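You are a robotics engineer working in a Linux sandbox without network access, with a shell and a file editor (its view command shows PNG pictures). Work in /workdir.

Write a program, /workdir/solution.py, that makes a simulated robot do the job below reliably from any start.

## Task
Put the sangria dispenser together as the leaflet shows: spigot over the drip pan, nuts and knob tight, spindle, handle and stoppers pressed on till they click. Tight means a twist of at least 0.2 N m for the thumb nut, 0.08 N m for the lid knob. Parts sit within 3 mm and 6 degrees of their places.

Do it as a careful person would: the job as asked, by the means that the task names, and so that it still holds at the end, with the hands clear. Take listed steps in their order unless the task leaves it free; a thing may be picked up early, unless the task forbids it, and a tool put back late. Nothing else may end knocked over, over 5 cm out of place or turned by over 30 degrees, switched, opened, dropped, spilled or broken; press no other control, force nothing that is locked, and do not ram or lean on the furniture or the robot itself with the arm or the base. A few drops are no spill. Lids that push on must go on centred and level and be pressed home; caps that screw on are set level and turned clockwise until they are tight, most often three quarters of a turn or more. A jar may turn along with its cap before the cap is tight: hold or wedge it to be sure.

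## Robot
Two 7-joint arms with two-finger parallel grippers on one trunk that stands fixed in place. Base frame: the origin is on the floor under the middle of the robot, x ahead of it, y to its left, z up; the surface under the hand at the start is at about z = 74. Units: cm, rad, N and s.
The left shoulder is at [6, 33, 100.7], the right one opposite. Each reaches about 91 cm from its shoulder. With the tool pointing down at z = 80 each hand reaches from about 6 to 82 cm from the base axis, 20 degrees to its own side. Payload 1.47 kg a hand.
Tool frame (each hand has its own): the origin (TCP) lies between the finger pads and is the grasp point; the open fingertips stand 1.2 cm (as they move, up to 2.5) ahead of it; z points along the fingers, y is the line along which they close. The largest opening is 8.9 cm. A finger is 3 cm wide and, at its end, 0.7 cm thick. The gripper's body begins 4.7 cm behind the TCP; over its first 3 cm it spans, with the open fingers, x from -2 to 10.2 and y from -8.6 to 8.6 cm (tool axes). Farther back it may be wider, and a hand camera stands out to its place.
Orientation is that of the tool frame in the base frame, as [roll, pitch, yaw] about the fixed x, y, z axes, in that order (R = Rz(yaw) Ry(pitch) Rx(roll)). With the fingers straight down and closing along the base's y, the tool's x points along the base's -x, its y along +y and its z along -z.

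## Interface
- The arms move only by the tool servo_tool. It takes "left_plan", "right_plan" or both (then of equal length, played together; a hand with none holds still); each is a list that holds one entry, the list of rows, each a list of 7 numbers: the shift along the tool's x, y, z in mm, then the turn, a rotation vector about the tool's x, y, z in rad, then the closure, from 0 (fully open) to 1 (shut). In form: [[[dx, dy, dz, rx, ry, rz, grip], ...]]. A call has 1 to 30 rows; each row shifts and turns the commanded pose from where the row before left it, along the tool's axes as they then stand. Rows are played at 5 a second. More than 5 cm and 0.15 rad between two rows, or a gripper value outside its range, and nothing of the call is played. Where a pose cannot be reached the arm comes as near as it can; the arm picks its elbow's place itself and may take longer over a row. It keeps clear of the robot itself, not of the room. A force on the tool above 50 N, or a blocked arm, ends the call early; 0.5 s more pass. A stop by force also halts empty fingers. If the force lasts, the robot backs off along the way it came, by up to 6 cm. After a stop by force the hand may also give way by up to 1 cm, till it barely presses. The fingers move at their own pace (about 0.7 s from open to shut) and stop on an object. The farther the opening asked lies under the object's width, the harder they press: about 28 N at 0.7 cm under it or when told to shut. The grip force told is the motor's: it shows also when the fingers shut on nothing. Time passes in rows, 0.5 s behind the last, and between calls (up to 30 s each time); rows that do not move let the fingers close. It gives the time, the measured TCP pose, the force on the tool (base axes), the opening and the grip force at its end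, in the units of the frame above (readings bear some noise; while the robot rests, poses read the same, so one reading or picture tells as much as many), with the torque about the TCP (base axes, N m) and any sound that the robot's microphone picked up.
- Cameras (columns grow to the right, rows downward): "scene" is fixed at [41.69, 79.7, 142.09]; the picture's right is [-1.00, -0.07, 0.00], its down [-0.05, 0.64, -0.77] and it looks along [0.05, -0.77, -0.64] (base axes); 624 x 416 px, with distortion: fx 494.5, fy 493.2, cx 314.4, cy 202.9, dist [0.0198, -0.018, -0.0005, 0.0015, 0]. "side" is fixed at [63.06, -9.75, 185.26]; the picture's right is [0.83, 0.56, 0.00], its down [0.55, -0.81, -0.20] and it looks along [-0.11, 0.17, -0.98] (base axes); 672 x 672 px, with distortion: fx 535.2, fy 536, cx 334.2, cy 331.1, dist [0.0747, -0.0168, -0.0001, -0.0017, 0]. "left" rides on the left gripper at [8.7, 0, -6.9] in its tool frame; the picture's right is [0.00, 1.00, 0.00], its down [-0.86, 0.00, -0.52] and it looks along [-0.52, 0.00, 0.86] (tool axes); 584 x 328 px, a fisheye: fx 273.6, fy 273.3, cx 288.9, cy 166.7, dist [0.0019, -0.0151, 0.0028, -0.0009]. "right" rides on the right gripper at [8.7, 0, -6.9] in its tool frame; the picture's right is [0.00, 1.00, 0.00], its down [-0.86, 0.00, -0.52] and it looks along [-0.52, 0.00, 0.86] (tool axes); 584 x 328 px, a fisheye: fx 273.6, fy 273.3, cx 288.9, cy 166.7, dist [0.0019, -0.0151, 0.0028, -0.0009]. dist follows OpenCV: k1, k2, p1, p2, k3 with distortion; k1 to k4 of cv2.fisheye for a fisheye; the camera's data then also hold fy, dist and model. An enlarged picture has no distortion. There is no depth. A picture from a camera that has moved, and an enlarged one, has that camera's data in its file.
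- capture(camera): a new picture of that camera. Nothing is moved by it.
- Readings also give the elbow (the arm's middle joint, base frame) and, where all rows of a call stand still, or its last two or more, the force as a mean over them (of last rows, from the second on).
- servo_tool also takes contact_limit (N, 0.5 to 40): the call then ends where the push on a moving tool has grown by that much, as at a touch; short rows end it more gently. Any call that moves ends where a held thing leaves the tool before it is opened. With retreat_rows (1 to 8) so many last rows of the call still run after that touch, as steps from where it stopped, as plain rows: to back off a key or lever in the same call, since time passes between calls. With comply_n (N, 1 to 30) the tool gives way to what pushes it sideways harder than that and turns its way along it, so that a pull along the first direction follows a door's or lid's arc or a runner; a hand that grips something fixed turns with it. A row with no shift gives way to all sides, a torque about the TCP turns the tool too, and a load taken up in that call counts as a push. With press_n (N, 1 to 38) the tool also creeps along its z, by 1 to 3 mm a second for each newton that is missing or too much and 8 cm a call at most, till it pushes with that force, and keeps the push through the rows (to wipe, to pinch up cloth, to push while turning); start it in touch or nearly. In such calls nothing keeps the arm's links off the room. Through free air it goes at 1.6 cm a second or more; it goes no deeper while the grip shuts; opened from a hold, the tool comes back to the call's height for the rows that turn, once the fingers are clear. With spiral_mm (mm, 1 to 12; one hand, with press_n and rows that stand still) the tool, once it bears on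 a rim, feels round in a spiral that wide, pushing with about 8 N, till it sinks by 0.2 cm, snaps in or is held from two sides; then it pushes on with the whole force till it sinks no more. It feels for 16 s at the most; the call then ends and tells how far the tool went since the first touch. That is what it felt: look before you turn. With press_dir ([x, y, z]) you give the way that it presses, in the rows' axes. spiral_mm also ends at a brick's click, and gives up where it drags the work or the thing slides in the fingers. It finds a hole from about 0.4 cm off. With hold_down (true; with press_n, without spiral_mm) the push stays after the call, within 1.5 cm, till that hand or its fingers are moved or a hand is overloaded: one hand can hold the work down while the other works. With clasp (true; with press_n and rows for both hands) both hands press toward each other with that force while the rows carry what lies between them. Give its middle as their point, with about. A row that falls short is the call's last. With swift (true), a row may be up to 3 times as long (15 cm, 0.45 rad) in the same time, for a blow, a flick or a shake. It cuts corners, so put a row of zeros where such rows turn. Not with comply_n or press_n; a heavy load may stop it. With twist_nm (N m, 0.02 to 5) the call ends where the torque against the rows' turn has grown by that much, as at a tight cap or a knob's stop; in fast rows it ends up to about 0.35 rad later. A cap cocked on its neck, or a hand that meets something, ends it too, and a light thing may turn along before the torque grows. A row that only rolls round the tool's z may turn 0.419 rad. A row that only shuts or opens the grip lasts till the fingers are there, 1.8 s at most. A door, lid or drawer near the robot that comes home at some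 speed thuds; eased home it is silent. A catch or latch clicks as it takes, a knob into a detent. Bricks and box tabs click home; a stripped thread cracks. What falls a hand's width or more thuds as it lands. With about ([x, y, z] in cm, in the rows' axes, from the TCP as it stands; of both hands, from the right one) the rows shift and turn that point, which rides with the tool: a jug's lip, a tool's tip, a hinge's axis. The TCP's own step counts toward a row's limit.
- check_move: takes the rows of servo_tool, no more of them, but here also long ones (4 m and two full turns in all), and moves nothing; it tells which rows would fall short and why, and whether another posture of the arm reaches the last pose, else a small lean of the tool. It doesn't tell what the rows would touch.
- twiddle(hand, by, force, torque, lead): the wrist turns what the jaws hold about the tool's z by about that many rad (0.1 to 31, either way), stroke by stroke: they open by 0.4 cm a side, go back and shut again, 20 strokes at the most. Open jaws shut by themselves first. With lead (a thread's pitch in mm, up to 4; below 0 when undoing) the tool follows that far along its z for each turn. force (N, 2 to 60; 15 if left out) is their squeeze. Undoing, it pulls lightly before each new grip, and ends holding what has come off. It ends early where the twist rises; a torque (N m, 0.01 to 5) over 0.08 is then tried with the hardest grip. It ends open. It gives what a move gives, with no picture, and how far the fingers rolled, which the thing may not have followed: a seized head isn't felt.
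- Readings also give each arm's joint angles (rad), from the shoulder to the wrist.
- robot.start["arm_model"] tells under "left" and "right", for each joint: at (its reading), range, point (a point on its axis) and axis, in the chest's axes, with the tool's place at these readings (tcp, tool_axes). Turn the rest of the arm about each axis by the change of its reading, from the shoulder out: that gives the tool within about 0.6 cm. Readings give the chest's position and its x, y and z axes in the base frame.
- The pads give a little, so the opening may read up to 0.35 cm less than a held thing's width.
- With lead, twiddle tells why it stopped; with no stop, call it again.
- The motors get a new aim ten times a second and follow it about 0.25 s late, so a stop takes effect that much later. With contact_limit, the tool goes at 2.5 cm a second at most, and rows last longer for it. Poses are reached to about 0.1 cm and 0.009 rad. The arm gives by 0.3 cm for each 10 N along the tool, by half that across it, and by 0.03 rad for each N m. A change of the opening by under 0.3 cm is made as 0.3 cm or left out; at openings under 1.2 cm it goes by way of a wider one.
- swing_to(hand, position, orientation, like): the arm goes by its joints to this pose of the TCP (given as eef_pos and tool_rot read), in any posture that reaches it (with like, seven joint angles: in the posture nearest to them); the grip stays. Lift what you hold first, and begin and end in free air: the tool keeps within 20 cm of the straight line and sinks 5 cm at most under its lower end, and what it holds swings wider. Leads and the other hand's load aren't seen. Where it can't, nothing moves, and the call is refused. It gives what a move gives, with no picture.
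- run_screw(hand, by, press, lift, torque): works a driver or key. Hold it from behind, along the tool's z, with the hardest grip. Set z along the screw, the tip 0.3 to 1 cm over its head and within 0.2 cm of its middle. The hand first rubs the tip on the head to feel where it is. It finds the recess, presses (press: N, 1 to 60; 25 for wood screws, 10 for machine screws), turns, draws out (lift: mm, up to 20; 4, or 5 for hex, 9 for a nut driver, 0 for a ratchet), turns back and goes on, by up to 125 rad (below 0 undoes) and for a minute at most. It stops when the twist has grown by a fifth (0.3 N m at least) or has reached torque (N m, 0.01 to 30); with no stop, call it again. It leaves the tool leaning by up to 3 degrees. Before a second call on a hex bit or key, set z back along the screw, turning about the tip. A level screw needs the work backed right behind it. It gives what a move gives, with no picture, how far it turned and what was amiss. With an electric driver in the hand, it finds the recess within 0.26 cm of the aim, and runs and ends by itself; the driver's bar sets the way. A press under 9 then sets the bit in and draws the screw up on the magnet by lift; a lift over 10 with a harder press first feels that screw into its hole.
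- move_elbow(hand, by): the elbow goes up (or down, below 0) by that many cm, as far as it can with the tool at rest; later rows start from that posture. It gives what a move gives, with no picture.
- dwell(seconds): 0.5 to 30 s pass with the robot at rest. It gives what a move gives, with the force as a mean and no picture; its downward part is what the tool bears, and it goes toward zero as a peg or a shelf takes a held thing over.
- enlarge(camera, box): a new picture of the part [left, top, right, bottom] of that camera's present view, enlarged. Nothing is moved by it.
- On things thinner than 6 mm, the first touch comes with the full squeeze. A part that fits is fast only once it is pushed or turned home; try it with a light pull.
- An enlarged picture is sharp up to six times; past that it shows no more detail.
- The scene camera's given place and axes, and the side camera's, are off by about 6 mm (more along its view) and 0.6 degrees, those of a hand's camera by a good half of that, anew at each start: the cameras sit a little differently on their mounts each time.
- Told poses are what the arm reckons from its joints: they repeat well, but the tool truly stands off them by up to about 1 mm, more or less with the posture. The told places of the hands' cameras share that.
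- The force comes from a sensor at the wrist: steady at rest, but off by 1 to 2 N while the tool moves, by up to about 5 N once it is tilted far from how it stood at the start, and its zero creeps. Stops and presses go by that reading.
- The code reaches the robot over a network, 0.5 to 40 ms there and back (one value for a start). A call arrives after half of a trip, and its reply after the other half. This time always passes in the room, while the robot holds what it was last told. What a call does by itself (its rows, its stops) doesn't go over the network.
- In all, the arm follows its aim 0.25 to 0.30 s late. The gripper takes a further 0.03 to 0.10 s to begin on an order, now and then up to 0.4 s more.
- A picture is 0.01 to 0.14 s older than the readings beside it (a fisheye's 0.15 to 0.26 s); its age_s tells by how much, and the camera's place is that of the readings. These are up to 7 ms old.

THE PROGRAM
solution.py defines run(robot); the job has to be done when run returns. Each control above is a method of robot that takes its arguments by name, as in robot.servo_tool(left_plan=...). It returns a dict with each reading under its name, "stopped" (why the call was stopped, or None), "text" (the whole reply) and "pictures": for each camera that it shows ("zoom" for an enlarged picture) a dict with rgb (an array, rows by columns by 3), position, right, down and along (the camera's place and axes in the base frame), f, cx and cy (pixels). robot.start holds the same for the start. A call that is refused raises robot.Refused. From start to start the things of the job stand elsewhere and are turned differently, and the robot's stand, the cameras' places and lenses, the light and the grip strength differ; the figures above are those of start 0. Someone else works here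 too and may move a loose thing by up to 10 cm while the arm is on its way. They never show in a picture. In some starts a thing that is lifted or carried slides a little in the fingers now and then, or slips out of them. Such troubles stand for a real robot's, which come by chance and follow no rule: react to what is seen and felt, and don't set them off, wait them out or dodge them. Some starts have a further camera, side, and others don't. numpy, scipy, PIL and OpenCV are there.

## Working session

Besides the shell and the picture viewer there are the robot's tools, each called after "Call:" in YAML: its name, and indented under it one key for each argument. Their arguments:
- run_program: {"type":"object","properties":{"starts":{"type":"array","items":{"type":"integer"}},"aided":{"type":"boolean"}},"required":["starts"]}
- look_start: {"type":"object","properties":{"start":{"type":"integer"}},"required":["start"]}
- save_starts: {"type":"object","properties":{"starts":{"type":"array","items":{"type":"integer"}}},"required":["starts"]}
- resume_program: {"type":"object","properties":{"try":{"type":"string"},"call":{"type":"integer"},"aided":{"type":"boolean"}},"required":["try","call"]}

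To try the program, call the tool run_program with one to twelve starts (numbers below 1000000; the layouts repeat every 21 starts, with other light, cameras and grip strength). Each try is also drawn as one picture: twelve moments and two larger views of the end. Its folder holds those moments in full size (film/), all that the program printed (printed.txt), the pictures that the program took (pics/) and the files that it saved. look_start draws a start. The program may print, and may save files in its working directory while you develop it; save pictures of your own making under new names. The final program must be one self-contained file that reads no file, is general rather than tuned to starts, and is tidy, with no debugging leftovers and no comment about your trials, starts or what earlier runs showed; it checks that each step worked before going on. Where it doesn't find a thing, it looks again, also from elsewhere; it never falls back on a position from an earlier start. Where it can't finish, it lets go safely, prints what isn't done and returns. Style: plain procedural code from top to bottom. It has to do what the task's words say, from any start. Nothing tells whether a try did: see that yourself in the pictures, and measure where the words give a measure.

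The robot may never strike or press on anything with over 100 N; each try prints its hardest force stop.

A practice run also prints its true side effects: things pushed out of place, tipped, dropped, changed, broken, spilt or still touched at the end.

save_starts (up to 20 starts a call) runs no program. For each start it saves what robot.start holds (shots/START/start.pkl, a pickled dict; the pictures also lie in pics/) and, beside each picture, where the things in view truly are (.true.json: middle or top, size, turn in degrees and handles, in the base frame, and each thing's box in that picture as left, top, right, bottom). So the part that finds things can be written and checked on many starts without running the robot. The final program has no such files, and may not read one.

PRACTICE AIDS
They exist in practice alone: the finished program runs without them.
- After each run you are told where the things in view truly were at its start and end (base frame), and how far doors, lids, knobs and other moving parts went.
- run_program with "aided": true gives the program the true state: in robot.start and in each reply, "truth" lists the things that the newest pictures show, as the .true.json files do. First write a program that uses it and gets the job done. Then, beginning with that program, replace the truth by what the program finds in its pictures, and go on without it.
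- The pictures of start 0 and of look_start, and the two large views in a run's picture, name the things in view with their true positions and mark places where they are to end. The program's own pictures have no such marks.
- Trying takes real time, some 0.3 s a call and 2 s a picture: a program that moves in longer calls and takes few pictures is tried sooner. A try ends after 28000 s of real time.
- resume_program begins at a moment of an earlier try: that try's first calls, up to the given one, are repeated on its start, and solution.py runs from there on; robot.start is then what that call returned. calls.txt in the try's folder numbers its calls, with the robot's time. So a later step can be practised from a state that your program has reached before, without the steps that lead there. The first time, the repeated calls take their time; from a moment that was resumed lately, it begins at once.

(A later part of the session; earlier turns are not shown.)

Call:
run_program:
  starts: [51,52,53,54,55,56,57,58,59,60,65,66]

```text
start 51: the program ran to its end; ended at 1483 s after 950 calls; force stops 0; side effects: none; picture: runs/026_start51/film.png
truly, at the start (base frame, cm): dispenser base middle [52.5, 4.6, 81.1], turned -88.0 degrees; wooden leg middle [35.7, 43.2, 78.7], turned -34.0 degrees; wooden leg middle [36.7, 38.0, 78.7], turned -76.0 degrees; wooden leg middle [31.9, 38.3, 78.7], turned 73.0 degrees; wooden leg middle [63.9, 37.5, 78.7], turned -126.0 degrees; wooden shelf middle [44.7, 26.0, 74.7], turned -90.0 degrees; drip pan middle [34.2, -13.2, 74.8], turned -86.0 degrees; drip grate middle [50.8, -12.2, 74.8], turned 51.0 degrees; dispenser jar middle [64.5, 24.4, 82.0], turned -88.0 degrees; ice tube middle [75.2, -23.4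, 80.1], turned -93.0 degrees; fruit basket middle [74.6, -30.9, 80.1], turned 51.0 degrees; wooden lid middle [80.2, -10.6, 75.5], turned 21.0 degrees; thumb nut middle [35.2, 13.5, 74.7], turned 3.0 degrees; thumb nut middle [45.0, -21.4, 74.7], turned 91.0 degrees; thumb nut middle [42.6, -12.5, 74.7], turned 143.0 degrees; thumb nut middle [42.8, -27.8, 74.7], turned -94.0 degrees
truly, at the end (base frame, cm): dispenser base middle [52.5, 4.6, 81.1], turned -89.0 degrees; wooden leg middle [62.7, 11.5, 80.5], turned -139.0 degrees; wooden leg middle [49.9, -2.1, 80.5], turned -121.0 degrees; wooden leg middle [49.6, 11.1, 80.5], turned 28.0 degrees; wooden leg middle [63.1, -1.8, 80.5], turned 144.0 degrees; wooden shelf middle [56.3, 4.7, 86.0], turned -88.0 degrees; drip pan middle [44.4, 4.5, 76.1], turned 92.0 degrees; drip grate middle [44.4, 4.5, 76.5], turned -89.0 degrees; dispenser jar middle [53.5, 4.6, 93.9], turned -89.0 degrees; ice tube middle [56.3, 7.4, 93.3], turned -47.0 degrees; fruit basket middle [56.4, 1.9, 93.3], turned 142.0 degrees; wooden lid middle [56.3, 4.7, 102.6], turned 141.0 degrees; thumb nut middle [63.0, -1.7, 87.4], turned -18.0 degrees; thumb nut middle [49.8, -2.1, 87.4], turned 85.0 degrees; thumb nut middle [62.7, 11.5, 87.4], turned 122.0 degrees; thumb nut middle [49.5, 11.1, 87.4], turned -69.0 degrees
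The dispenser is assembled.

start 52: the program ran to its end; ended at 1592 s after 1006 calls; force stops 0; side effects: none; picture: runs/026_start52/film.png
truly, at the start (base frame, cm): dispenser base middle [35.3, -6.2, 81.1], turned -79.0 degrees; wooden leg middle [55.7, 26.2, 78.7], turned -163.0 degrees; wooden leg middle [57.6, 31.7, 78.7], turned 21.0 degrees; wooden leg middle [62.4, 30.4, 78.7], turned 171.0 degrees; wooden leg middle [65.2, 25.2, 78.7], turned 78.0 degrees; wooden shelf middle [32.6, 16.7, 74.7], turned -91.0 degrees; drip pan middle [25.0, -24.4, 74.8], turned -133.0 degrees; drip grate middle [45.7, -28.8, 74.8], turned -139.0 degrees; dispenser jar middle [56.5, 13.3, 82.0], turned -82.0 degrees; ice tube middle [37.5, -39.2, 80.1], turned 171.0 degrees; fruit basket middle [54.5, -38.7, 80.1], turned -90.0 degrees; wooden lid middle [63.8, -19.1, 75.5], turned 69.0 degrees; thumb nut middle [34.8, -28.3, 74.7], turned 68.0 degrees; thumb nut middle [24.3, -38.1, 74.7], turned -123.0 degrees; thumb nut middle [34.2, -21.7, 74.7], turned -43.0 degrees; thumb nut middle [27.8, -33.1, 74.7], turned -86.0 degrees
truly, at the end (base frame, cm): dispenser base middle [35.2, -6.3, 81.1], turned -79.0 degrees; wooden leg middle [46.6, -10.7, 80.5], turned 77.0 degrees; wooden leg middle [44.2, 2.2, 80.5], turned 11.0 degrees; wooden leg middle [33.6, -13.3, 80.5], turned 168.0 degrees; wooden leg middle [31.1, -0.4, 80.5], turned -31.0 degrees; wooden shelf middle [38.8, -5.5, 86.0], turned -169.0 degrees; drip pan middle [27.2, -7.7, 76.1], turned 101.0 degrees; drip grate middle [27.1, -7.7, 76.5], turned 101.0 degrees; dispenser jar middle [36.1, -5.8, 93.9], turned -82.0 degrees; ice tube middle [38.6, -2.6, 93.3], turned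 -76.0 degrees; fruit basket middle [39.4, -8.2, 93.3], turned 8.0 degrees; wooden lid middle [39.0, -5.3, 102.6], turned 84.0 degrees; thumb nut middle [46.6, -10.7, 87.4], turned 27.0 degrees; thumb nut middle [31.1, -0.3, 87.4], turned 32.0 degrees; thumb nut middle [44.1, 2.2, 87.4], turned 35.0 degrees; thumb nut middle [33.7, -13.3, 87.4], turned -130.0 degrees
The dispenser is assembled.

start 53: the program ran to its end; ended at 1671 s after 1049 calls; force stops 0; side effects: none; picture: runs/026_start53/film.png
truly, at the start (base frame, cm): dispenser base middle [52.1, -12.8, 81.1], turned -85.0 degrees; wooden leg middle [51.4, 22.9, 78.7], turned 141.0 degrees; wooden leg middle [67.1, 18.9, 78.7], turned 27.0 degrees; wooden leg middle [34.6, -8.5, 78.7], turned 1.0 degrees; wooden leg middle [63.2, 24.0, 78.7], turned 142.0 degrees; wooden shelf middle [43.5, 6.8, 74.7], turned -90.0 degrees; drip pan middle [37.8, -32.0, 74.8], turned -81.0 degrees; drip grate middle [48.8, -26.8, 74.8], turned -3.0 degrees; dispenser jar middle [63.4, 5.6, 82.0], turned -99.0 degrees; ice tube middle [73.5, -25.3, 80.1], turned -83.0 degrees; fruit basket middle [59.1, -52.5, 80.1], turned 54.0 degrees; wooden lid middle [82.5, -37.2, 75.5], turned 73.0 degrees; thumb nut middle [54.5, -38.4, 74.7], turned 165.0 degrees; thumb nut middle [47.7, -40.6, 74.7], turned -88.0 degrees; thumb nut middle [35.7, -16.9, 74.7], turned 129.0 degrees; thumb nut middle [34.5, -41.2, 74.7], turned -146.0 degrees
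truly, at the end (base frame, cm): dispenser base middle [52.1, -12.9, 81.1], turned -86.0 degrees; wooden leg middle [62.0, -5.6, 80.5], turned 130.0 degrees; wooden leg middle [48.7, -6.5, 80.5], turned -59.0 degrees; wooden leg middle [63.0, -18.7, 80.5], turned -25.0 degrees; wooden leg middle [49.8, -19.7, 80.5], turned 115.0 degrees; wooden shelf middle [56.0, -12.7, 86.0], turned -86.0 degrees; drip pan middle [44.0, -13.4, 76.1], turned 94.0 degrees; drip grate middle [44.0, -13.5, 76.5], turned 94.0 degrees; dispenser jar middle [53.2, -12.8, 93.9], turned -85.0 degrees; ice tube middle [55.9, -9.8, 93.3], turned 12.0 degrees; fruit basket middle [56.3, -15.3, 93.3], turned 161.0 degrees; wooden lid middle [56.0, -12.6, 102.6], turned -164.0 degrees; thumb nut middle [63.0, -18.7, 87.4], turned 162.0 degrees; thumb nut middle [61.9, -5.5, 87.4], turned -76.0 degrees; thumb nut middle [49.8, -19.7, 87.4], turned 83.0 degrees; thumb nut middle [48.8, -6.5, 87.4], turned -180.0 degrees
The dispenser is assembled.

start 54: the program ran to its end; ended at 1513 s after 995 calls; force stops 0; side effects: none; picture: runs/026_start54/film.png
truly, at the start (base frame, cm): dispenser base middle [52.4, 6.3, 81.1], turned -91.0 degrees; wooden leg middle [33.5, 12.6, 78.7], turned 24.0 degrees; wooden leg middle [51.5, 39.6, 78.7], turned -72.0 degrees; wooden leg middle [38.2, 39.4, 78.7], turned 96.0 degrees; wooden leg middle [44.9, 40.7, 78.7], turned 77.0 degrees; wooden shelf middle [43.5, 26.8, 74.7], turned -90.0 degrees; drip pan middle [36.7, -11.8, 74.8], turned -96.0 degrees; drip grate middle [48.4, -14.9, 74.8], turned -60.0 degrees; dispenser jar middle [64.3, 23.3, 82.0], turned -87.0 degrees; ice tube middle [69.5, -0.6, 80.1], turned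 95.0 degrees; fruit basket middle [70.5, -11.4, 80.1], turned -72.0 degrees; wooden lid middle [85.6, -5.3, 75.5], turned 0.0 degrees; thumb nut middle [32.3, -21.0, 74.7], turned -14.0 degrees; thumb nut middle [35.2, 5.1, 74.7], turned -124.0 degrees; thumb nut middle [39.9, -23.0, 74.7], turned -95.0 degrees; thumb nut middle [59.0, -16.8, 74.7], turned -5.0 degrees
truly, at the end (base frame, cm): dispenser base middle [52.4, 6.3, 81.1], turned -91.0 degrees; wooden leg middle [62.7, -0.5, 80.5], turned -6.0 degrees; wooden leg middle [62.8, 12.8, 80.5], turned -165.0 degrees; wooden leg middle [49.5, -0.3, 80.5], turned 52.0 degrees; wooden leg middle [49.7, 12.9, 80.5], turned 30.0 degrees; wooden shelf middle [56.2, 6.3, 86.0], turned -91.0 degrees; drip pan middle [44.3, 6.3, 76.1], turned 89.0 degrees; drip grate middle [44.2, 6.3, 76.5], turned 89.0 degrees; dispenser jar middle [53.3, 6.3, 93.9], turned -91.0 degrees; ice tube middle [56.1, 9.0, 93.3], turned -3.0 degrees; fruit basket middle [56.1, 3.4, 93.3], turned 3.0 degrees; wooden lid middle [56.0, 6.3, 102.6], turned -63.0 degrees; thumb nut middle [62.7, -0.4, 87.4], turned 23.0 degrees; thumb nut middle [49.5, -0.3, 87.4], turned -149.0 degrees; thumb nut middle [62.9, 12.8, 87.4], turned -73.0 degrees; thumb nut middle [49.7, 12.9, 87.4], turned 31.0 degrees
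The dispenser is assembled.

start 55: the program ran to its end; ended at 1764 s after 1158 calls; force stops 0; side effects: none; picture: runs/026_start55/film.png
truly, at the start (base frame, cm): dispenser base middle [64.3, -3.3, 81.1], turned -96.0 degrees; wooden leg middle [57.0, 32.6, 78.7], turned 93.0 degrees; wooden leg middle [43.2, 10.5, 78.7], turned 155.0 degrees; wooden leg middle [43.0, 31.1, 78.7], turned -104.0 degrees; wooden leg middle [76.2, 34.7, 78.7], turned 46.0 degrees; wooden shelf middle [55.3, 20.9, 74.7], turned -91.0 degrees; drip pan middle [45.1, -9.4, 74.8], turned 89.0 degrees; drip grate middle [58.9, -20.2, 74.8], turned -99.0 degrees; dispenser jar middle [75.7, 19.9, 82.0], turned 149.0 degrees; ice tube middle [67.4, -23.4, 80.1], turned -164.0 degrees; fruit basket middle [87.0, -19.9, 80.1], turned 113.0 degrees; wooden lid middle [86.1, -34.9, 75.5], turned -5.0 degrees; thumb nut middle [49.8, -32.5, 74.7], turned -103.0 degrees; thumb nut middle [56.6, -37.2, 74.7], turned -34.0 degrees; thumb nut middle [78.9, -18.4, 74.7], turned 10.0 degrees; thumb nut middle [65.9, -39.2, 74.7], turned 5.0 degrees
truly, at the end (base frame, cm): dispenser base middle [54.0, -2.9, 81.1], turned -95.0 degrees; wooden leg middle [64.9, 2.7, 80.5], turned 71.0 degrees; wooden leg middle [63.6, -10.5, 80.5], turned 134.0 degrees; wooden leg middle [51.7, 3.9, 80.5], turned -139.0 degrees; wooden leg middle [50.5, -9.3, 80.5], turned -2.0 degrees; wooden shelf middle [57.8, -3.2, 86.0], turned -95.0 degrees; drip pan middle [45.9, -2.1, 76.1], turned -95.0 degrees; drip grate middle [45.8, -2.1, 76.5], turned 85.0 degrees; dispenser jar middle [55.0, -2.9, 93.9], turned -95.0 degrees; ice tube middle [58.1, -0.3, 93.3], turned -94.0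 degrees; fruit basket middle [57.7, -5.8, 93.3], turned -103.0 degrees; wooden lid middle [57.9, -3.1, 102.6], turned -29.0 degrees; thumb nut middle [64.9, 2.7, 87.4], turned -147.0 degrees; thumb nut middle [51.8, 3.9, 87.4], turned 26.0 degrees; thumb nut middle [50.5, -9.2, 87.4], turned -32.0 degrees; thumb nut middle [63.7, -10.5, 87.4], turned -39.0 degrees
The dispenser is assembled.

start 56: the program ran to its end; ended at 1561 s after 996 calls; force stops 0; side effects: none; picture: runs/026_start56/film.png
truly, at the start (base frame, cm): dispenser base middle [55.7, -7.6, 81.1], turned -92.0 degrees; wooden leg middle [63.5, 19.8, 78.7], turned -113.0 degrees; wooden leg middle [62.1, 28.2, 78.7], turned -163.0 degrees; wooden leg middle [47.6, 29.2, 78.7], turned 93.0 degrees; wooden leg middle [73.2, 20.0, 78.7], turned 22.0 degrees; wooden shelf middle [49.3, 14.0, 74.7], turned -94.0 degrees; drip pan middle [41.4, -26.0, 74.8], turned 177.0 degrees; drip grate middle [53.4, -30.9, 74.8], turned 95.0 degrees; dispenser jar middle [70.1, 10.3, 82.0], turned -90.0 degrees; ice tube middle [73.8, -33.2, 80.1], turned 92.0 degrees; fruit basket middle [62.5, -46.1, 80.1], turned 148.0 degrees; wooden lid middle [87.2, -25.8, 75.5], turned 157.0 degrees; thumb nut middle [46.4, -42.2, 74.7], turned -3.0 degrees; thumb nut middle [62.5, -22.4, 74.7], turned -167.0 degrees; thumb nut middle [68.1, -21.8, 74.7], turned 29.0 degrees; thumb nut middle [73.6, -21.6, 74.7], turned -112.0 degrees
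truly, at the end (base frame, cm): dispenser base middle [53.1, -7.4, 81.1], turned -92.0 degrees; wooden leg middle [50.5, -0.8, 80.5], turned 127.0 degrees; wooden leg middle [63.7, -1.2, 80.5], turned 164.0 degrees; wooden leg middle [63.3, -14.4, 80.5], turned 48.0 degrees; wooden leg middle [50.1, -14.0, 80.5], turned 64.0 degrees; wooden shelf middle [56.9, -7.6, 86.0], turned 178.0 degrees; drip pan middle [45.0, -7.2, 76.1], turned 88.0 degrees; drip grate middle [45.0, -7.2, 76.5], turned 88.0 degrees; dispenser jar middle [54.1, -7.6, 93.9], turned -90.0 degrees; ice tube middle [56.9, -4.8, 93.3], turned -179.0 degrees; fruit basket middle [56.9, -10.3, 93.3], turned -107.0 degrees; wooden lid middle [56.9, -7.6, 102.6], turned -90.0 degrees; thumb nut middle [63.7, -1.1, 87.4], turned 4.0 degrees; thumb nut middle [50.1, -13.9, 87.4], turned -117.0 degrees; thumb nut middle [50.5, -0.7, 87.4], turned 67.0 degrees; thumb nut middle [63.3, -14.3, 87.4], turned -129.0 degrees
The dispenser is assembled.

start 57: the program ran to its end; ended at 1147 s after 697 calls; force stops 0; side effects: none; picture: runs/026_start57/film.png
truly, at the start (base frame, cm): dispenser base middle [54.8, -16.9, 81.1], turned -84.0 degrees; wooden leg middle [48.4, 24.7, 78.7], turned -154.0 degrees; wooden leg middle [57.2, 21.0, 78.7], turned -63.0 degrees; wooden leg middle [63.8, 18.8, 78.7], turned 38.0 degrees; wooden leg middle [41.5, 21.8, 78.7], turned -49.0 degrees; wooden shelf middle [46.0, 4.3, 74.7], turned -85.0 degrees; drip pan middle [35.8, -37.5, 74.8], turned 138.0 degrees; drip grate middle [47.9, -34.9, 74.8], turned -9.0 degrees; dispenser jar middle [66.5, 4.1, 82.0], turned -87.0 degrees; ice tube middle [72.7, -14.2, 80.1], turned 151.0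 degrees; fruit basket middle [68.4, -47.2, 80.1], turned -83.0 degrees; wooden lid middle [78.8, -29.2, 75.5], turned -157.0 degrees; thumb nut middle [62.5, -44.4, 74.7], turned 32.0 degrees; thumb nut middle [38.6, -49.8, 74.7], turned -160.0 degrees; thumb nut middle [34.2, -27.2, 74.7], turned 169.0 degrees; thumb nut middle [60.9, -35.6, 74.7], turned 64.0 degrees
truly, at the end (base frame, cm): dispenser base middle [44.9, -16.5, 81.1], turned -84.0 degrees; wooden leg middle [41.4, -10.3, 80.5], turned 167.0 degrees; wooden leg middle [42.8, -23.4, 80.5], turned -103.0 degrees; wooden leg middle [54.5, -8.9, 80.5], turned 15.0 degrees; wooden leg middle [56.0, -21.9, 80.5], turned -102.0 degrees; wooden shelf middle [48.6, -16.1, 86.0], turned -83.0 degrees; drip pan middle [36.9, -17.4, 76.1], turned -84.0 degrees; drip grate middle [36.8, -17.5, 76.5], turned 96.0 degrees; dispenser jar middle [45.9, -16.5, 93.9], turned -83.0 degrees; ice tube middle [72.7, -14.2, 80.1], turned 151.0 degrees; fruit basket middle [68.4, -47.2, 80.1], turned -83.0 degrees; wooden lid middle [78.8, -29.2, 75.5], turned -157.0 degrees; thumb nut middle [41.4, -10.2, 87.4], turned 81.0 degrees; thumb nut middle [42.8, -23.4, 87.4], turned -130.0 degrees; thumb nut middle [55.9, -21.9, 87.4], turned 72.0 degrees; thumb nut middle [54.5, -8.8, 87.4], turned 58.0 degrees
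Stopped: there is no way to bring the spindle to its place. Not done: spindle, handle, ice tube, basket, blue stopper, red stopper, knob, lid.

start 58: the program ran to its end; ended at 1650 s after 1030 calls; force stops 0; side effects: none; picture: runs/026_start58/film.png
truly, at the start (base frame, cm): dispenser base middle [59.8, -4.5, 81.1], turned -82.0 degrees; wooden leg middle [41.4, 1.2, 78.7], turned 94.0 degrees; wooden leg middle [41.1, 32.1, 78.7], turned 72.0 degrees; wooden leg middle [61.3, 31.6, 78.7], turned 117.0 degrees; wooden leg middle [72.7, 27.2, 78.7], turned -163.0 degrees; wooden shelf middle [49.3, 16.7, 74.7], turned -94.0 degrees; drip pan middle [44.7, -24.7, 74.8], turned -178.0 degrees; drip grate middle [55.3, -23.9, 74.8], turned -79.0 degrees; dispenser jar middle [71.6, 16.0, 82.0], turned -93.0 degrees; ice tube middle [89.4, -29.1, 80.1], turned -124.0 degrees; fruit basket middle [78.1, -28.6, 80.1], turned 16.0 degrees; wooden lid middle [88.1, -16.5, 75.5], turned 94.0 degrees; thumb nut middle [37.9, -33.7, 74.7], turned 87.0 degrees; thumb nut middle [64.1, -26.3, 74.7], turned 93.0 degrees; thumb nut middle [70.3, -23.1, 74.7], turned -178.0 degrees; thumb nut middle [47.6, -40.0, 74.7], turned -42.0 degrees
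truly, at the end (base frame, cm): dispenser base middle [55.2, -4.4, 81.1], turned -82.0 degrees; wooden leg middle [66.4, -9.6, 80.5], turned 74.0 degrees; wooden leg middle [53.3, -11.4, 80.5], turned 35.0 degrees; wooden leg middle [64.5, 3.5, 80.5], turned 98.0 degrees; wooden leg middle [51.4, 1.7, 80.5], turned 99.0 degrees; wooden shelf middle [58.9, -3.9, 86.0], turned -171.0 degrees; drip pan middle [47.2, -5.6, 76.1], turned 98.0 degrees; drip grate middle [47.2, -5.6, 76.5], turned -82.0 degrees; dispenser jar middle [56.2, -4.3, 93.9], turned -81.0 degrees; ice tube middle [58.6, -1.2, 93.3], turned -98.0 degrees; fruit basket middle [59.5, -6.6, 93.3], turned 115.0 degrees; wooden lid middle [59.0, -3.8, 102.6], turned 21.0 degrees; thumb nut middle [64.5, 3.6, 87.4], turned 104.0 degrees; thumb nut middle [66.4, -9.5, 87.4], turned 63.0 degrees; thumb nut middle [53.3, -11.4, 87.4], turned 169.0 degrees; thumb nut middle [51.5, 1.7, 87.4], turned 34.0 degrees
The dispenser is assembled.

start 59: the program ran to its end; ended at 1810 s after 1120 calls; force stops 0; side effects: none; picture: runs/026_start59/film.png
truly, at the start (base frame, cm): dispenser base middle [54.1, 1.2, 81.1], turned 91.0 degrees; wooden leg middle [36.9, 12.0, 78.7], turned -155.0 degrees; wooden leg middle [69.7, 37.3, 78.7], turned 126.0 degrees; wooden leg middle [70.9, 30.7, 78.7], turned -79.0 degrees; wooden leg middle [70.2, 5.6, 78.7], turned -5.0 degrees; wooden shelf middle [48.2, 26.5, 74.7], turned -100.0 degrees; drip pan middle [42.7, -14.4, 74.8], turned -89.0 degrees; drip grate middle [81.4, -38.2, 74.8], turned -119.0 degrees; dispenser jar middle [71.5, 21.0, 82.0], turned -89.0 degrees; ice tube middle [73.8, -28.5, 80.1], turned 68.0 degrees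; fruit basket middle [64.3, -34.6, 80.1], turned -125.0 degrees; wooden lid middle [76.5, -16.1, 75.5], turned -93.0 degrees; thumb nut middle [57.1, -15.3, 74.7], turned 139.0 degrees; thumb nut middle [47.2, -31.1, 74.7], turned -59.0 degrees; thumb nut middle [51.5, -12.7, 74.7], turned -78.0 degrees; thumb nut middle [46.7, -36.8, 74.7], turned -131.0 degrees
truly, at the end (base frame, cm): dispenser base middle [54.1, 1.1, 81.1], turned 91.0 degrees; wooden leg middle [57.1, -5.5, 80.5], turned 146.0 degrees; wooden leg middle [56.9, 7.8, 80.5], turned 130.0 degrees; wooden leg middle [43.7, 7.6, 80.5], turned -34.0 degrees; wooden leg middle [43.8, -5.6, 80.5], turned -26.0 degrees; wooden shelf middle [50.3, 1.0, 86.0], turned -89.0 degrees; drip pan middle [62.2, 1.2, 76.1], turned 91.0 degrees; drip grate middle [62.3, 1.2, 76.5], turned -90.0 degrees; dispenser jar middle [53.3, 1.0, 93.9], turned 90.0 degrees; ice tube middle [50.5, -1.8, 93.3], turned 158.0 degrees; fruit basket middle [50.5, 3.8, 93.3], turned -31.0 degrees; wooden lid middle [50.3, 1.0, 102.6], turned -70.0 degrees; thumb nut middle [57.0, -5.5, 87.4], turned -168.0 degrees; thumb nut middle [43.8, -5.6, 87.4], turned -51.0 degrees; thumb nut middle [43.7, 7.6, 87.4], turned -10.0 degrees; thumb nut middle [56.9, 7.7, 87.4], turned -168.0 degrees
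The dispenser is assembled.

start 60: the program ran to its end; ended at 1750 s after 1131 calls; force stops 0; side effects: none; picture: runs/026_start60/film.png
truly, at the start (base frame, cm): dispenser base middle [59.9, -3.9, 81.1], turned -93.0 degrees; wooden leg middle [51.0, 35.3, 78.7], turned -134.0 degrees; wooden leg middle [37.6, 34.4, 78.7], turned -172.0 degrees; wooden leg middle [65.0, 33.6, 78.7], turned 27.0 degrees; wooden leg middle [77.4, 7.6, 78.7], turned 70.0 degrees; wooden shelf middle [48.3, 20.9, 74.7], turned -103.0 degrees; drip pan middle [41.5, -22.5, 74.8], turned -71.0 degrees; drip grate middle [53.8, -17.6, 74.8], turned 178.0 degrees; dispenser jar middle [70.1, 18.6, 82.0], turned -99.0 degrees; ice tube middle [76.1, -24.7, 80.1], turned -159.0 degrees; fruit basket middle [72.7, -33.5, 80.1], turned -158.0 degrees; wooden lid middle [87.5, -19.3, 75.5], turned 96.0 degrees; thumb nut middle [58.9, -30.8, 74.7], turned 128.0 degrees; thumb nut middle [51.9, -33.2, 74.7], turned -6.0 degrees; thumb nut middle [40.1, -11.8, 74.7], turned 0.0 degrees; thumb nut middle [54.3, -39.9, 74.7], turned 49.0 degrees
truly, at the end (base frame, cm): dispenser base middle [53.4, -3.6, 81.1], turned -93.0 degrees; wooden leg middle [50.8, 3.1, 80.5], turned -166.0 degrees; wooden leg middle [63.5, -10.6, 80.5], turned 155.0 degrees; wooden leg middle [64.0, 2.5, 80.5], turned -6.0 degrees; wooden leg middle [50.2, -10.0, 80.5], turned -24.0 degrees; wooden shelf middle [57.1, -3.7, 86.0], turned -92.0 degrees; drip pan middle [45.3, -3.3, 76.1], turned 88.0 degrees; drip grate middle [45.2, -3.3, 76.5], turned -93.0 degrees; dispenser jar middle [54.4, -3.6, 93.9], turned -91.0 degrees; ice tube middle [57.4, -0.9, 93.3], turned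 -85.0 degrees; fruit basket middle [57.2, -6.4, 93.3], turned -70.0 degrees; wooden lid middle [57.3, -3.8, 102.6], turned 58.0 degrees; thumb nut middle [50.8, 3.2, 87.4], turned -164.0 degrees; thumb nut middle [50.2, -10.0, 87.4], turned -47.0 degrees; thumb nut middle [64.0, 2.6, 87.4], turned -101.0 degrees; thumb nut middle [63.4, -10.6, 87.4], turned 67.0 degrees
The dispenser is assembled.

start 65: the program ran to its end; ended at 1704 s after 1118 calls; force stops 0; side effects: none; picture: runs/026_start65/film.png
truly, at the start (base frame, cm): dispenser base middle [62.8, -4.2, 81.1], turned -90.0 degrees; wooden leg middle [55.3, 34.3, 78.7], turned -43.0 degrees; wooden leg middle [72.4, 32.4, 78.7], turned 68.0 degrees; wooden leg middle [42.5, 27.5, 78.7], turned 90.0 degrees; wooden leg middle [55.6, 28.3, 78.7], turned 99.0 degrees; wooden shelf middle [53.5, 15.6, 74.7], turned -89.0 degrees; drip pan middle [45.7, -16.6, 74.8], turned 88.0 degrees; drip grate middle [80.2, 0.7, 74.8], turned 77.0 degrees; dispenser jar middle [75.6, 20.2, 82.0], turned -71.0 degrees; ice tube middle [55.4, -18.7, 80.1], turned 160.0 degrees; fruit basket middle [54.4, -34.7, 80.1], turned 67.0 degrees; wooden lid middle [89.8, -27.4, 75.5], turned 12.0 degrees; thumb nut middle [45.0, -25.4, 74.7], turned -104.0 degrees; thumb nut middle [65.2, -22.4, 74.7], turned -144.0 degrees; thumb nut middle [75.8, -19.6, 74.7], turned -162.0 degrees; thumb nut middle [44.0, -35.0, 74.7], turned 112.0 degrees
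truly, at the end (base frame, cm): dispenser base middle [54.0, -4.5, 81.1], turned -90.0 degrees; wooden leg middle [51.1, -11.1, 80.5], turned -89.0 degrees; wooden leg middle [64.3, -11.2, 80.5], turned 54.0 degrees; wooden leg middle [64.3, 2.1, 80.5], turned 75.0 degrees; wooden leg middle [51.1, 2.1, 80.5], turned 131.0 degrees; wooden shelf middle [57.7, -4.5, 86.0], turned -89.0 degrees; drip pan middle [45.8, -4.5, 76.1], turned 90.0 degrees; drip grate middle [45.8, -4.5, 76.5], turned 90.0 degrees; dispenser jar middle [54.9, -4.6, 93.9], turned -89.0 degrees; ice tube middle [57.7, -1.9, 93.3], turned -50.0 degrees; fruit basket middle [57.8, -7.3, 93.3], turned 157.0 degrees; wooden lid middle [57.8, -4.6, 102.6], turned -9.0 degrees; thumb nut middle [64.3, 2.1, 87.4], turned -67.0 degrees; thumb nut middle [51.1, 2.1, 87.4], turned -46.0 degrees; thumb nut middle [51.1, -11.1, 87.4], turned -170.0 degrees; thumb nut middle [64.3, -11.1, 87.4], turned 129.0 degrees
The dispenser is assembled.

start 66: the program ran to its end; ended at 342 s after 185 calls; force stops 0; side effects: none; picture: runs/026_start66/film.png
truly, at the start (base frame, cm): dispenser base middle [48.4, 5.6, 81.1], turned 92.0 degrees; wooden leg middle [31.6, 25.2, 78.7], turned 50.0 degrees; wooden leg middle [72.7, 42.8, 78.7], turned 79.0 degrees; wooden leg middle [42.7, 41.4, 78.7], turned 138.0 degrees; wooden leg middle [60.3, 44.2, 78.7], turned -85.0 degrees; wooden shelf middle [43.5, 26.8, 74.7], turned -90.0 degrees; drip pan middle [34.9, -19.2, 74.8], turned -108.0 degrees; drip grate middle [45.4, -18.7, 74.8], turned 117.0 degrees; dispenser jar middle [63.2, 26.5, 82.0], turned 92.0 degrees; ice tube middle [72.3, -18.4, 80.1], turned -78.0 degrees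; fruit basket middle [65.9, -24.9, 80.1], turned -177.0 degrees; wooden lid middle [73.2, -6.2, 75.5], turned -75.0 degrees; thumb nut middle [32.5, 5.8, 74.7], turned 109.0 degrees; thumb nut middle [36.5, -28.6, 74.7], turned 136.0 degrees; thumb nut middle [54.2, -21.0, 74.7], turned -117.0 degrees; thumb nut middle [43.0, -8.5, 74.7], turned -38.0 degrees
truly, at the end (base frame, cm): dispenser base middle [48.4, 5.6, 81.1], turned 92.0 degrees; wooden leg middle [31.6, 25.2, 78.7], turned 50.0 degrees; wooden leg middle [72.7, 42.8, 78.7], turned 79.0 degrees; wooden leg middle [42.7, 41.4, 78.7], turned 138.0 degrees; wooden leg middle [51.4, -1.0, 80.5], turned -143.0 degrees; wooden shelf middle [43.5, 26.8, 74.7], turned -90.0 degrees; drip pan middle [34.9, -19.2, 74.8], turned -108.0 degrees; drip grate middle [45.4, -18.7, 74.8], turned 117.0 degrees; dispenser jar middle [63.2, 26.5, 82.0], turned 92.0 degrees; ice tube middle [72.3, -18.4, 80.1], turned -78.0 degrees; fruit basket middle [65.9, -24.9, 80.1], turned -177.0 degrees; wooden lid middle [73.2, -6.2, 75.5], turned -75.0 degrees; thumb nut middle [32.5, 5.8, 74.7], turned 109.0 degrees; thumb nut middle [36.5, -28.6, 74.7], turned 136.0 degrees; thumb nut middle [54.2, -21.0, 74.7], turned -117.0 degrees; thumb nut middle [43.0, -8.5, 74.7], turned -38.0 degrees
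Stopped: there is no way to bring the leg to its place. Not done: leg, leg, leg, leg, shelf, nut, nut, nut, nut, grate, pan, jar, spindle, handle, ice tube, basket, blue stopper, red stopper, knob, lid.
```

```bash
cd /workdir; grep TROUBLE runs/026_start*/log.txt; cat tmp/lg.sh; . tmp/lg.sh; lg 026 66 220 | tail -40
```

```text
runs/026_start53/log.txt:1035/637 TROUBLE the jar slipped out of the fingers
runs/026_start53/log.txt:1472/922 TROUBLE the fingers missed the lid
runs/026_start56/log.txt:1000/619 TROUBLE the jar is not where it was
runs/026_start57/log.txt:259/140 TROUBLE the leg slipped out of the fingers
runs/026_start57/log.txt:1110/673 TROUBLE the spindle slipped out of the fingers
runs/026_start57/log.txt:1138/694 TROUBLE there is no way to bring the spindle to its place
runs/026_start57/log.txt:1138/694 TROUBLE there is no way to bring the spindle to its place
runs/026_start57/log.txt:1138/694 TROUBLE there is no way to bring the spindle to its place
runs/026_start57/log.txt:1138/694 TROUBLE there is no way to bring the spindle to its place
runs/026_start57/log.txt:1138/694 TROUBLE there is no way to bring the spindle to its place
runs/026_start57/log.txt:1138/694 TROUBLE there is no way to bring the spindle to its place
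runs/026_start57/log.txt:1138/694 TROUBLE there is no way to bring the spindle to its place
runs/026_start57/log.txt:1138/694 TROUBLE there is no way to bring the spindle to its place
runs/026_start59/log.txt:189/82 TROUBLE the spindle slipped out of the fingers
runs/026_start59/log.txt:1252/748 TROUBLE the right arm fell short
runs/026_start60/log.txt:1556/1005 TROUBLE the fingers missed the knob
runs/026_start66/log.txt:288/156 TROUBLE the leg is not seen in its place
runs/026_start66/log.txt:334/183 TROUBLE there is no way to bring the leg to its place
runs/026_start66/log.txt:334/183 TROUBLE there is no way to bring the leg to its place
runs/026_start66/log.txt:334/183 TROUBLE there is no way to bring the leg to its place
runs/026_start66/log.txt:334/183 TROUBLE there is no way to bring the leg to its place
runs/026_start66/log.txt:334/183 TROUBLE there is no way to bring the leg to its place
runs/026_start66/log.txt:334/183 TROUBLE there is no way to bring the leg to its place
runs/026_start66/log.txt:334/183 TROUBLE there is no way to bring the leg to its place
runs/026_start66/log.txt:334/183 TROUBLE there is no way to bring the leg to its place
# lg RUN START [width] : compact log
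lg(){ sed -E 's/([0-9]\.[0-9]{2})[0-9]/\1/g; s/ +/ /g; s/-0\. /0 /g; s/ 0\. / 0 /g; s/-?0\.00/0/g; s/\[ /[/g; s/ \]/]/g; s/ True//; s/\[0 0 -?0\.?\]$//' runs/$1_start$2/log.txt | grep -v " False \[.*\] *\[\| False \[[^]]*\] *$" | awk '$2=="sink"||$2=="rub"{sub(/\] \[.*/,"]");sub(/^[^[]*/,"");printf "%s",$0;s=1;next}{if(s)print "";s=0;print}' | cut -c1-${3:-300}; }
250/129 refit leg 0.70 [0 -0.33 0] [0. 0 0.]
259/135 take leg left False 2.55 2.60 [0 0.01 0]
266/140 refit leg 0.70 [0 0 0.02] 
266/140 slid [0.11 0.10 0.03] sight [-0.41 0.44 -0.79]
266/141 refit base 0.78 [0.03 0.17 0] 
[-0.08 0.10 0.03]
281/150 refit base 0.72 [-0.03 0.02 0] 
281/150 check leg 0.29 0 0
288/156 refit base 0.56 [-0.10 -0.12 0] 
288/156 refit leg 0.46 [0 0. -0.86] [0. 0 0.]
288/156 check leg 0.46 -0.86 0
288/156 TROUBLE the leg is not seen in its place
299/164 refit base 0.78 [0.19 -0.13 0] 
299/164 refit leg 0.58 [0 0. -0.66] 
299/164 check leg 0.58 -0.66 0
311/173 search leg 0 [([51.3, -1.1, 75.8], np.float64(1.0), 0.39, 0.66), ([51.3, -1.1, 74.0], np.float64(1.0), 0.27, 0.58), ([50.1, 2.1, 76.7], np.float64(0.2), 0.21, 0.35)]
334/183 match leg [51.34 -1.01 75.8] [0 0 1.] 0.49 0.63 213
334/183 confirm leg [51.34 -1.01 75.8] [0 0 1.]
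334/183 TROUBLE there is no way to bring the leg to its place
334/183 TROUBLE there is no way to bring the leg to its place
334/183 TROUBLE there is no way to bring the leg to its place
334/183 TROUBLE there is no way to bring the leg to its place
334/183 TROUBLE there is no way to bring the leg to its place
334/183 TROUBLE there is no way to bring the leg to its place
334/183 TROUBLE there is no way to bring the leg to its place
334/183 TROUBLE there is no way to bring the leg to its place
334/183 Traceback (most recent call last):
 File "solution.py", line 2196, in run
 assemble()
 ~~~~~~~~^^
 File "solution.py", line 2163, in assemble
 advance(goal)
 ~~~~~~~^^^^^^
 File "solution.py", line 2141, in advance
 job = next_job(goal) if goal["on"] else first_job(state["steps"])
 ~~~~~~~~^^^^^^
 File "solution.py", line 1956, in next_job
 raise Trouble(f"there is no way to bring the {goal['kind']} to its place")
<run_path>.Trouble: there is no way to bring the leg to its place
```

```bash
cd /workdir && cat src/h_plan.py
```

```text
# ---------------------------------------------------------------- planning grasps

def grip(low, width, lean, x=0.0, y=0.0, headings=(0,), spare=2.0, cost=0.0):
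    """Where fingers take an upright part: how low their tips go, how far the tool may lean, how much wider they come.

    With little to spare, one finger is in a slot.
    """
    return [dict(at=(x, y, low), heading=heading, width=width, lean=lean, spare=spare, cost=cost, slot=spare < 1)
            for heading in headings]


ACROSS = (np.pi / 2, -np.pi / 2)
GRIPS = {
    "base": grip(1.35, 1.3, 0.2, x=11.6, headings=ACROSS),
    "leg": grip(6.2, 2.6, 1.1),
    "shelf": grip(0.25, 3.05, 0.3, x=6.95, headings=ACROSS),
    "nut": grip(0.35, 2.75, 0.9),
    "grate": grip(0.85, 4.8, 0.1, headings=ACROSS[:1]) + grip(0.25, 4.8, 0.9, headings=ACROSS[:1])
    + grip(0.25, 4.8, 1.1, y=-2.8, headings=ACROSS[:1], cost=1),
    "grate for the seated pan": grip(0.8, 3.6, 0.25, y=3.15, headings=(0, np.pi), spare=0.9),
    "pan": grip(0.3, 5.6, 0.9, headings=ACROSS[:1]),
    "pan with grate": grip(0.3, 5.6, 0.7, headings=ACROSS[:1])
    + grip(1.15, 3.85, 0.0, y=3.29, headings=(0, np.pi), spare=0.9, cost=1)
    + grip(1.1, 3.85, 0.25, y=3.29, headings=(0, np.pi), spare=0.9, cost=2),
    "jar": [one for a in np.arange(16) * np.pi / 8
            for one in grip(12.6, 0.6, 0.4, 5.9 * np.cos(a), 5.9 * np.sin(a), a + np.array(ACROSS), spare=2.4)],
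    "spindle": grip(1.85, 2.4, 0.3),
    "handle": grip(1.7, 1.95, 0.6),
    "ice tube": grip(10.95, 4.4, 0.7) + grip(8.5, 4.4, 1.2),
    "basket": grip(10.95, 4.4, 0.7) + grip(8.5, 4.4, 1.2),
    "blue stopper": grip(0.95, 4.4, 0.9),
    "red stopper": grip(0.95, 4.4, 0.9),
    "knob": grip(1.5, 3.15, 0.9),
    "lid": grip(1.95, 0.8, 1.0),
    "lid with knob": grip(3.3, 3.15, 0.9),
}
BACK = 8.0  # how far from a grasp the tool stops to look, and withdraws to


def fingertips(point, heading, lean, width, corner):
    """The tool's pose with its fingertips at a point, which lies so far along their edge."""
    return frame(point) @ pointing(heading, lean) @ frame((-corner, 0, -tip(width)))


def reaching(one, lean):
    """The tool's pose with the lowest corner of its fingertips as deep as a grip asks, and near its point."""
    corner = 0 if one["slot"] else -np.clip(3 * lean, -1, 1)
    return fingertips(one["at"] + UP * (1.5 - abs(corner)) * abs(np.sin(lean)), one["heading"], lean, one["width"], corner)


def tumbled(part):
    """Whether a part lies neither upright nor as it usually does."""
    return all(abs(part["pose"][2, 2] - rest[2, 2]) > 0.3 for rest in (STANDING, rests_of(part["kind"])[0]))


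def grasps(part):
    """The ways to take a part as it lies, each with the tool's pose in the part's frame."""
    name, found = " with ".join(member["kind"] for member in family(part)), []
    if name == "grate" and named("pan")[0]["on"]:
        name = "grate for the seated pan"
    for one in GRIPS.get(name, GRIPS[part["kind"]]):
        if part["pose"][2, 2] > 0.9:
            leans = [lean for lean in (0, 0.08, 0.16, 0.25, 0.35, 0.45, 0.6, 0.75, 0.9, 1.0, 1.1, 1.2) if lean <= one["lean"]]
            for lean in sorted({*leans, *np.negative(leans)}):
                found.append(dict(one, pose=reaching(one, lean), cost=one["cost"] + abs(lean) * (1 + 0.3 * (lean < 0))))
        elif part["pose"][2, 2] < -0.9:
            turned = dict(one, at=(0, 0, max(0.25, length_of(name) - 3.3)))
            for lean in (0, 0.3, -0.3, 0.55, -0.55, 0.7, -0.7, 0.85, -0.85, 1.0, -1.0):
                found.append(dict(one, pose=inverted(length_of(name)) @ reaching(turned, lean), cost=abs(abs(lean) - 0.8)))
        else:
            point = np.maximum(one["at"], [0, 0, 0.8])
            height = apply(part["pose"], point)[2] - lowest([part])
            for tilt in np.arange(-0.9, 1.1, 0.15):
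                for side in (1, -1):
                    lean = side * (incline(part["pose"]) - tilt)
                    corner = side * np.sign(tilt) * np.clip(1.5 - (height - 0.25) / max(abs(np.sin(tilt)), 0.01), 0, 1.2)
                    for corner, extra in [(corner, 0)] + [(-0.9 * side, 0.2)] * int(tilt < 0.35):
                        pose = fingertips(point, one["heading"], lean, one["width"], corner)
                        found.append(dict(one, pose=pose, cost=0.5 * (tilt ** 2 + lean ** 2) + extra))
    return found


def symmetries(part, pose):
    """The turns about a part's axis that leave it the same. On its side, those that keep the jaws level."""
    count = KINDS[part["kind"]]["fold"] or 24
    if abs(pose[2, 2]) < 0.9:
        return np.array([spin(np.arctan2(pose[2, 1], pose[2, 0]) + angle) for angle in (0, np.pi)])
    return np.array([spin(2 * np.pi * i / count) for i in range(count)])


def rate(hand, ways, widths, solids, own=(), other_arm=None):
    """The cost of each of many ways (rows of tool poses), and the posture in which it begins.

    The fingers have to keep clear of the solids at all widths, and the rest of the arm of those of own as well.
    """
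    cost, first = np.full(len(ways), np.inf), np.zeros((len(ways), 7))
    wrists = apply(ways, [0, 0, -24.7]) - state[hand]["points"][0]
    index = np.flatnonzero((np.linalg.norm(wrists, axis=-1).max(1) < 72.5) & (ways[..., 2, 2].max(1) < -0.3))
    if other_arm is None:
        other_arm = whole_arm(other(hand), state[other(hand)]["home"])
    fingers = placed_balls(ways[index], np.vstack([finger_balls(width) for width in widths]))
    fingers = gap(fingers, solids[1:]).min(1) * ((fingers[..., 2] - fingers[..., 3]).min((1, 2)) > TABLE + 0.12)
    index, fingers = index[fingers > 0.08], fingers[fingers > 0.08]
    body = placed_balls(ways[index], body_balls(max(widths)))
    body = np.minimum(gap(body, solids), np.minimum(gap(body, own) + 1, gap_between(body, other_arm))).min(1)
    index, extra = index[body > 0.2], (0.15 / (fingers + 0.1) + 0.3 / (np.abs(body) + 0.1))[body > 0.2]
    joints, least = None, np.ones(len(index))
    for k in range(ways.shape[1]):
        joints, room = solve(hand, ways[index, k], joints)
        arm = arm_balls(hand, joints)
        fits = (room > 0.08) & (np.abs(joints[:, 6]) < 2.85)
        fits &= np.minimum(gap(arm, solids), gap_between(arm, other_arm)) > 0
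        if k == 0:
            first[index] = joints
        index, extra, joints, least = index[fits], extra[fits], joints[fits], np.minimum(least, room)[fits]
    cost[index] = extra + 0.06 / least + 0.04 * np.abs(first[index, 6])
    return cost, first


def rate_grasps(hand, options, ways_of, spare, solids, own_of):
    """For each grasp, the best of its ways: (cost, index, first posture)."""
    best = [None] * len(options)
    openings = [(one["width"], min(one["width"] + spare(one), OPEN)) for one in options]
    for widths in set(openings):
        chosen = [i for i, pair in enumerate(openings) if pair == widths]
        ways = np.array([ways_of(options[i]) for i in chosen])
        cost, joints = rate(hand, ways.reshape(-1, *ways.shape[2:]), widths, solids, own_of)
        for i, costs, postures in zip(chosen, cost.reshape(len(chosen), -1), joints.reshape(len(chosen), -1, 7)):
            best[i] = costs.min(), costs.argmin(), postures[costs.argmin()]
    return best


def picks(hand, part, options):
    """For each grasp, the best way to take a part off the table with it."""
    turns = part["pose"] @ symmetries(part, part["pose"])

    def ways_of(one):
        tools = turns @ one["pose"]
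        return np.stack([backed(tools, by) for by in (BACK, 4, 2, 0)] + [shifted(tools, 4 * UP)], 1)

    return rate_grasps(hand, options, ways_of, lambda one: one["spare"], obstacles(*family(part)), solids_of([part]))


def goal_pose(goal):
    return goal["on"]["pose"] @ goal["at"] if goal["on"] else goal["at"]


def way_down(hand, goal, tilt, heights):
    """A part's poses at some heights above a goal. High up, its top may be tilted toward the shoulder."""
    seat = goal_pose(goal) @ goal["slant"]
    axis = np.cross(UP, unit((state[hand]["points"][0] - seat[:3, 3]) * [1, 1, 0]))
    return np.array([frame(seat[:3, 3] + height * UP, axis * tilt * np.clip((height - 4) / 12, 0, 1))
                     @ shifted(seat, -seat[:3, 3]) for height in heights])


def places(hand, part, options, goal, tilt=0.0):
    """For each grasp, the best way to put a part in its place with it."""
    down = way_down(hand, goal, tilt, np.linspace(goal["lift"], goal["short"], 2 + int(goal["lift"] / 2.5)))
    turns = symmetries(part, down[-1])
    sweep = [down[-1] @ spin(-angle) for angle in (0.5, 1.0, 1.5, 2.0) if goal["twist"]]

    def ways_of(one):
        tools = np.array([*down, *sweep]) @ (turns @ one["pose"])[:, None]
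        tools = np.concatenate([tools, *[backed(tools[:, -1:], by) for by in (2, 4, BACK)]], 1)
        return shifted(tools, 1000 * UP * (-tools[:, -1:, 2, 2:3] < np.cos(goal["lean"] + 0.03)))

    return rate_grasps(hand, options, ways_of, lambda one: 0.8, obstacles(*family(part)), [])


def cheapest(jobs):
    return min((job for job in jobs if job and np.isfinite(job["cost"])), key=lambda job: job["cost"], default=None)


def placing(hand, part, options, goal):
    """For each grasp, the best way to put a part in its place with it. Ways like one that failed come later."""
    ways = [[dict(cost=cost + tilt, tilt=tilt, above=joints, turn=symmetries(part, goal_pose(goal))[turn])
             for cost, turn, joints in places(hand, part, options, goal, tilt)]
            for tilt in ((0.0, 0.2, 0.4) if goal["lift"] > 15 else (0.0,))]
    ways = [min(tilted, key=lambda way: way["cost"]) for tilted in zip(*ways)]
    for way in ways:
        way["cost"] += sum(job["hand"] == hand and np.abs(job["above"] - way["above"]).max() < 0.3 for job in goal["failed"])
    return ways


def plan(part, goal=None):
    """The best way to take a part and put it in its place in one go, or None. With no goal, just to take it."""
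    options, jobs = grasps(part), []
    for hand in HANDS:
        useful = [(one, pick) for one, pick in zip(options, picks(hand, part, options)) if np.isfinite(pick[0])]
        ways = placing(hand, part, [one for one, _ in useful], goal) if goal else [dict(cost=0, turn=np.eye(4))] * len(useful)
        for (one, (cost, turn, joints)), way in zip(useful, ways):
            turn = symmetries(part, part["pose"])[turn]
            jobs.append(dict(one | way, part=part, goal=goal, hand=hand, joints=joints, pose=turn @ one["pose"],
                             turn=way["turn"] @ inverse(turn), cost=cost + one["cost"] + way["cost"]))
    return cheapest(jobs)


def new_goal(kind, on, at, entry=0.0, lift=None, short=0.0, lean=1.2, force=5.0, twist=0.0, turns=0.0, click=0.0,
             slant=STANDING):
    """A place for a kind of part, on another part or on the table.

    The part comes down from lift above its place, first meets the other one at entry, and is let down to within
    short of it with force. The tool leans by lean at the most. From there the part is screwed till the twist
    is reached, or pressed with up to click N. With a slant, it comes down in that pose and is tucked in.
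    """
    return dict(kind=kind, on=on, at=at, entry=entry, lift=lift or entry + 2.3, short=short, lean=lean, force=force,
                twist=twist, turns=turns, click=click, slant=slant, turned=0.0, heard=0, part=None, done=False, tries=0,
                failed=[])


def narrow(goal):
    return goal["force"] < 4


def tucked(goal):
    return goal["slant"][2, 2] < 1


def free_spots(radius, solids):
    """Places on the table with room for a part and the fingers, the handiest first."""
    x0, x1, y0, y1 = table_area()
    grid = np.dstack(np.meshgrid(np.arange(x0 + radius + 2.5, x1, 2.0), np.arange(y0 + radius + 2.5, y1 - radius - 2.5, 2.0)))
    grid = at_height(grid.reshape(-1, 2), TABLE + 1)
    room = np.min([distance(grid + z * UP, solids, 30.0) + z / 3 for z in (0, 3, 12)], axis=0) - radius
    reach = np.array([np.linalg.norm((grid - state[hand]["points"][0])[:, :2], axis=1) for hand in HANDS])
    cost = 6 / np.clip(room, 0.1, 8) + np.maximum(reach.max(0) - 60, 0) / 15 + np.abs(reach.min(0) - 42).clip(8) / 10
    cost += ramp(np.min(np.abs(grid[:, [0, 1, 1]] - [x0, y0, y1]), axis=1), 18, 4)
    spots = []
    for i in np.argsort(cost):
        if room[i] > 1.5 and reach[:, i].min() < 72 and all(np.linalg.norm(grid[i, :2] - spot) > 6 for spot in spots):
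            spots.append(grid[i, :2])
    return spots[:14]


def table_goals(part):
    """Ways to set a part down on the table, the handiest first. A tumbled one may be laid on its side on its way up."""
    shape, area = KINDS[part["kind"]], table_area()
    solids = [(pose, [*solid[:7], 0, 0]) for pose, solid in obstacles(*family(part))[1:] + state["reserved"]]
    points = apply(inverse(part["pose"]), part_points([part]))
    spots = free_spots(max(np.ptp(points[:, :2], axis=0).min() / 2, 2.0), solids)
    rests = rests_of(part["kind"])[:1] + [lying(length_of(part["kind"]), shape["solids"][-1][4])] * int(tumbled(part))
    for rest in [rest for rest in rests if abs(incline(rest) - incline(part["pose"])) < 2.2]:
        span = 2 * np.pi / (shape["fold"] or 1) if shape["fold"] or abs(rest[2, 2]) < 0.9 else 0.1
        for pose in [frame((*spot, TABLE), (0, 0, yaw)) @ rest for spot in spots for yaw in np.arange(0, span, np.pi / 4)]:
            placed = apply(pose, points)
            inside = (placed[:, :2] > area[0::2] + 1).all() and (placed[:, :2] < area[1::2] - 1).all()
            if inside and distance(placed, solids).min() > 1.2:
                yield new_goal(part["kind"], None, pose, lift=3.0, short=0.8 * tumbled(part))


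def plan_move_aside(part, then):
    """A way to set a part down on the table at a place from which then finds a good plan, or None."""
    pose, found = part["pose"], []
    for goal in table_goals(part):
        move_part(part, goal["at"])
        onward = then()
        move_part(part, pose)
        first = onward and plan(part, goal)
        if first:
            unusual = abs(goal["at"][2, 2] - rests_of(part["kind"])[0][2, 2])
            found.append(dict(first, cost=first["cost"] + 2 * onward["cost"] + 10 * unusual))
        if len(found) == 5:
            break
    return cheapest(found)
```

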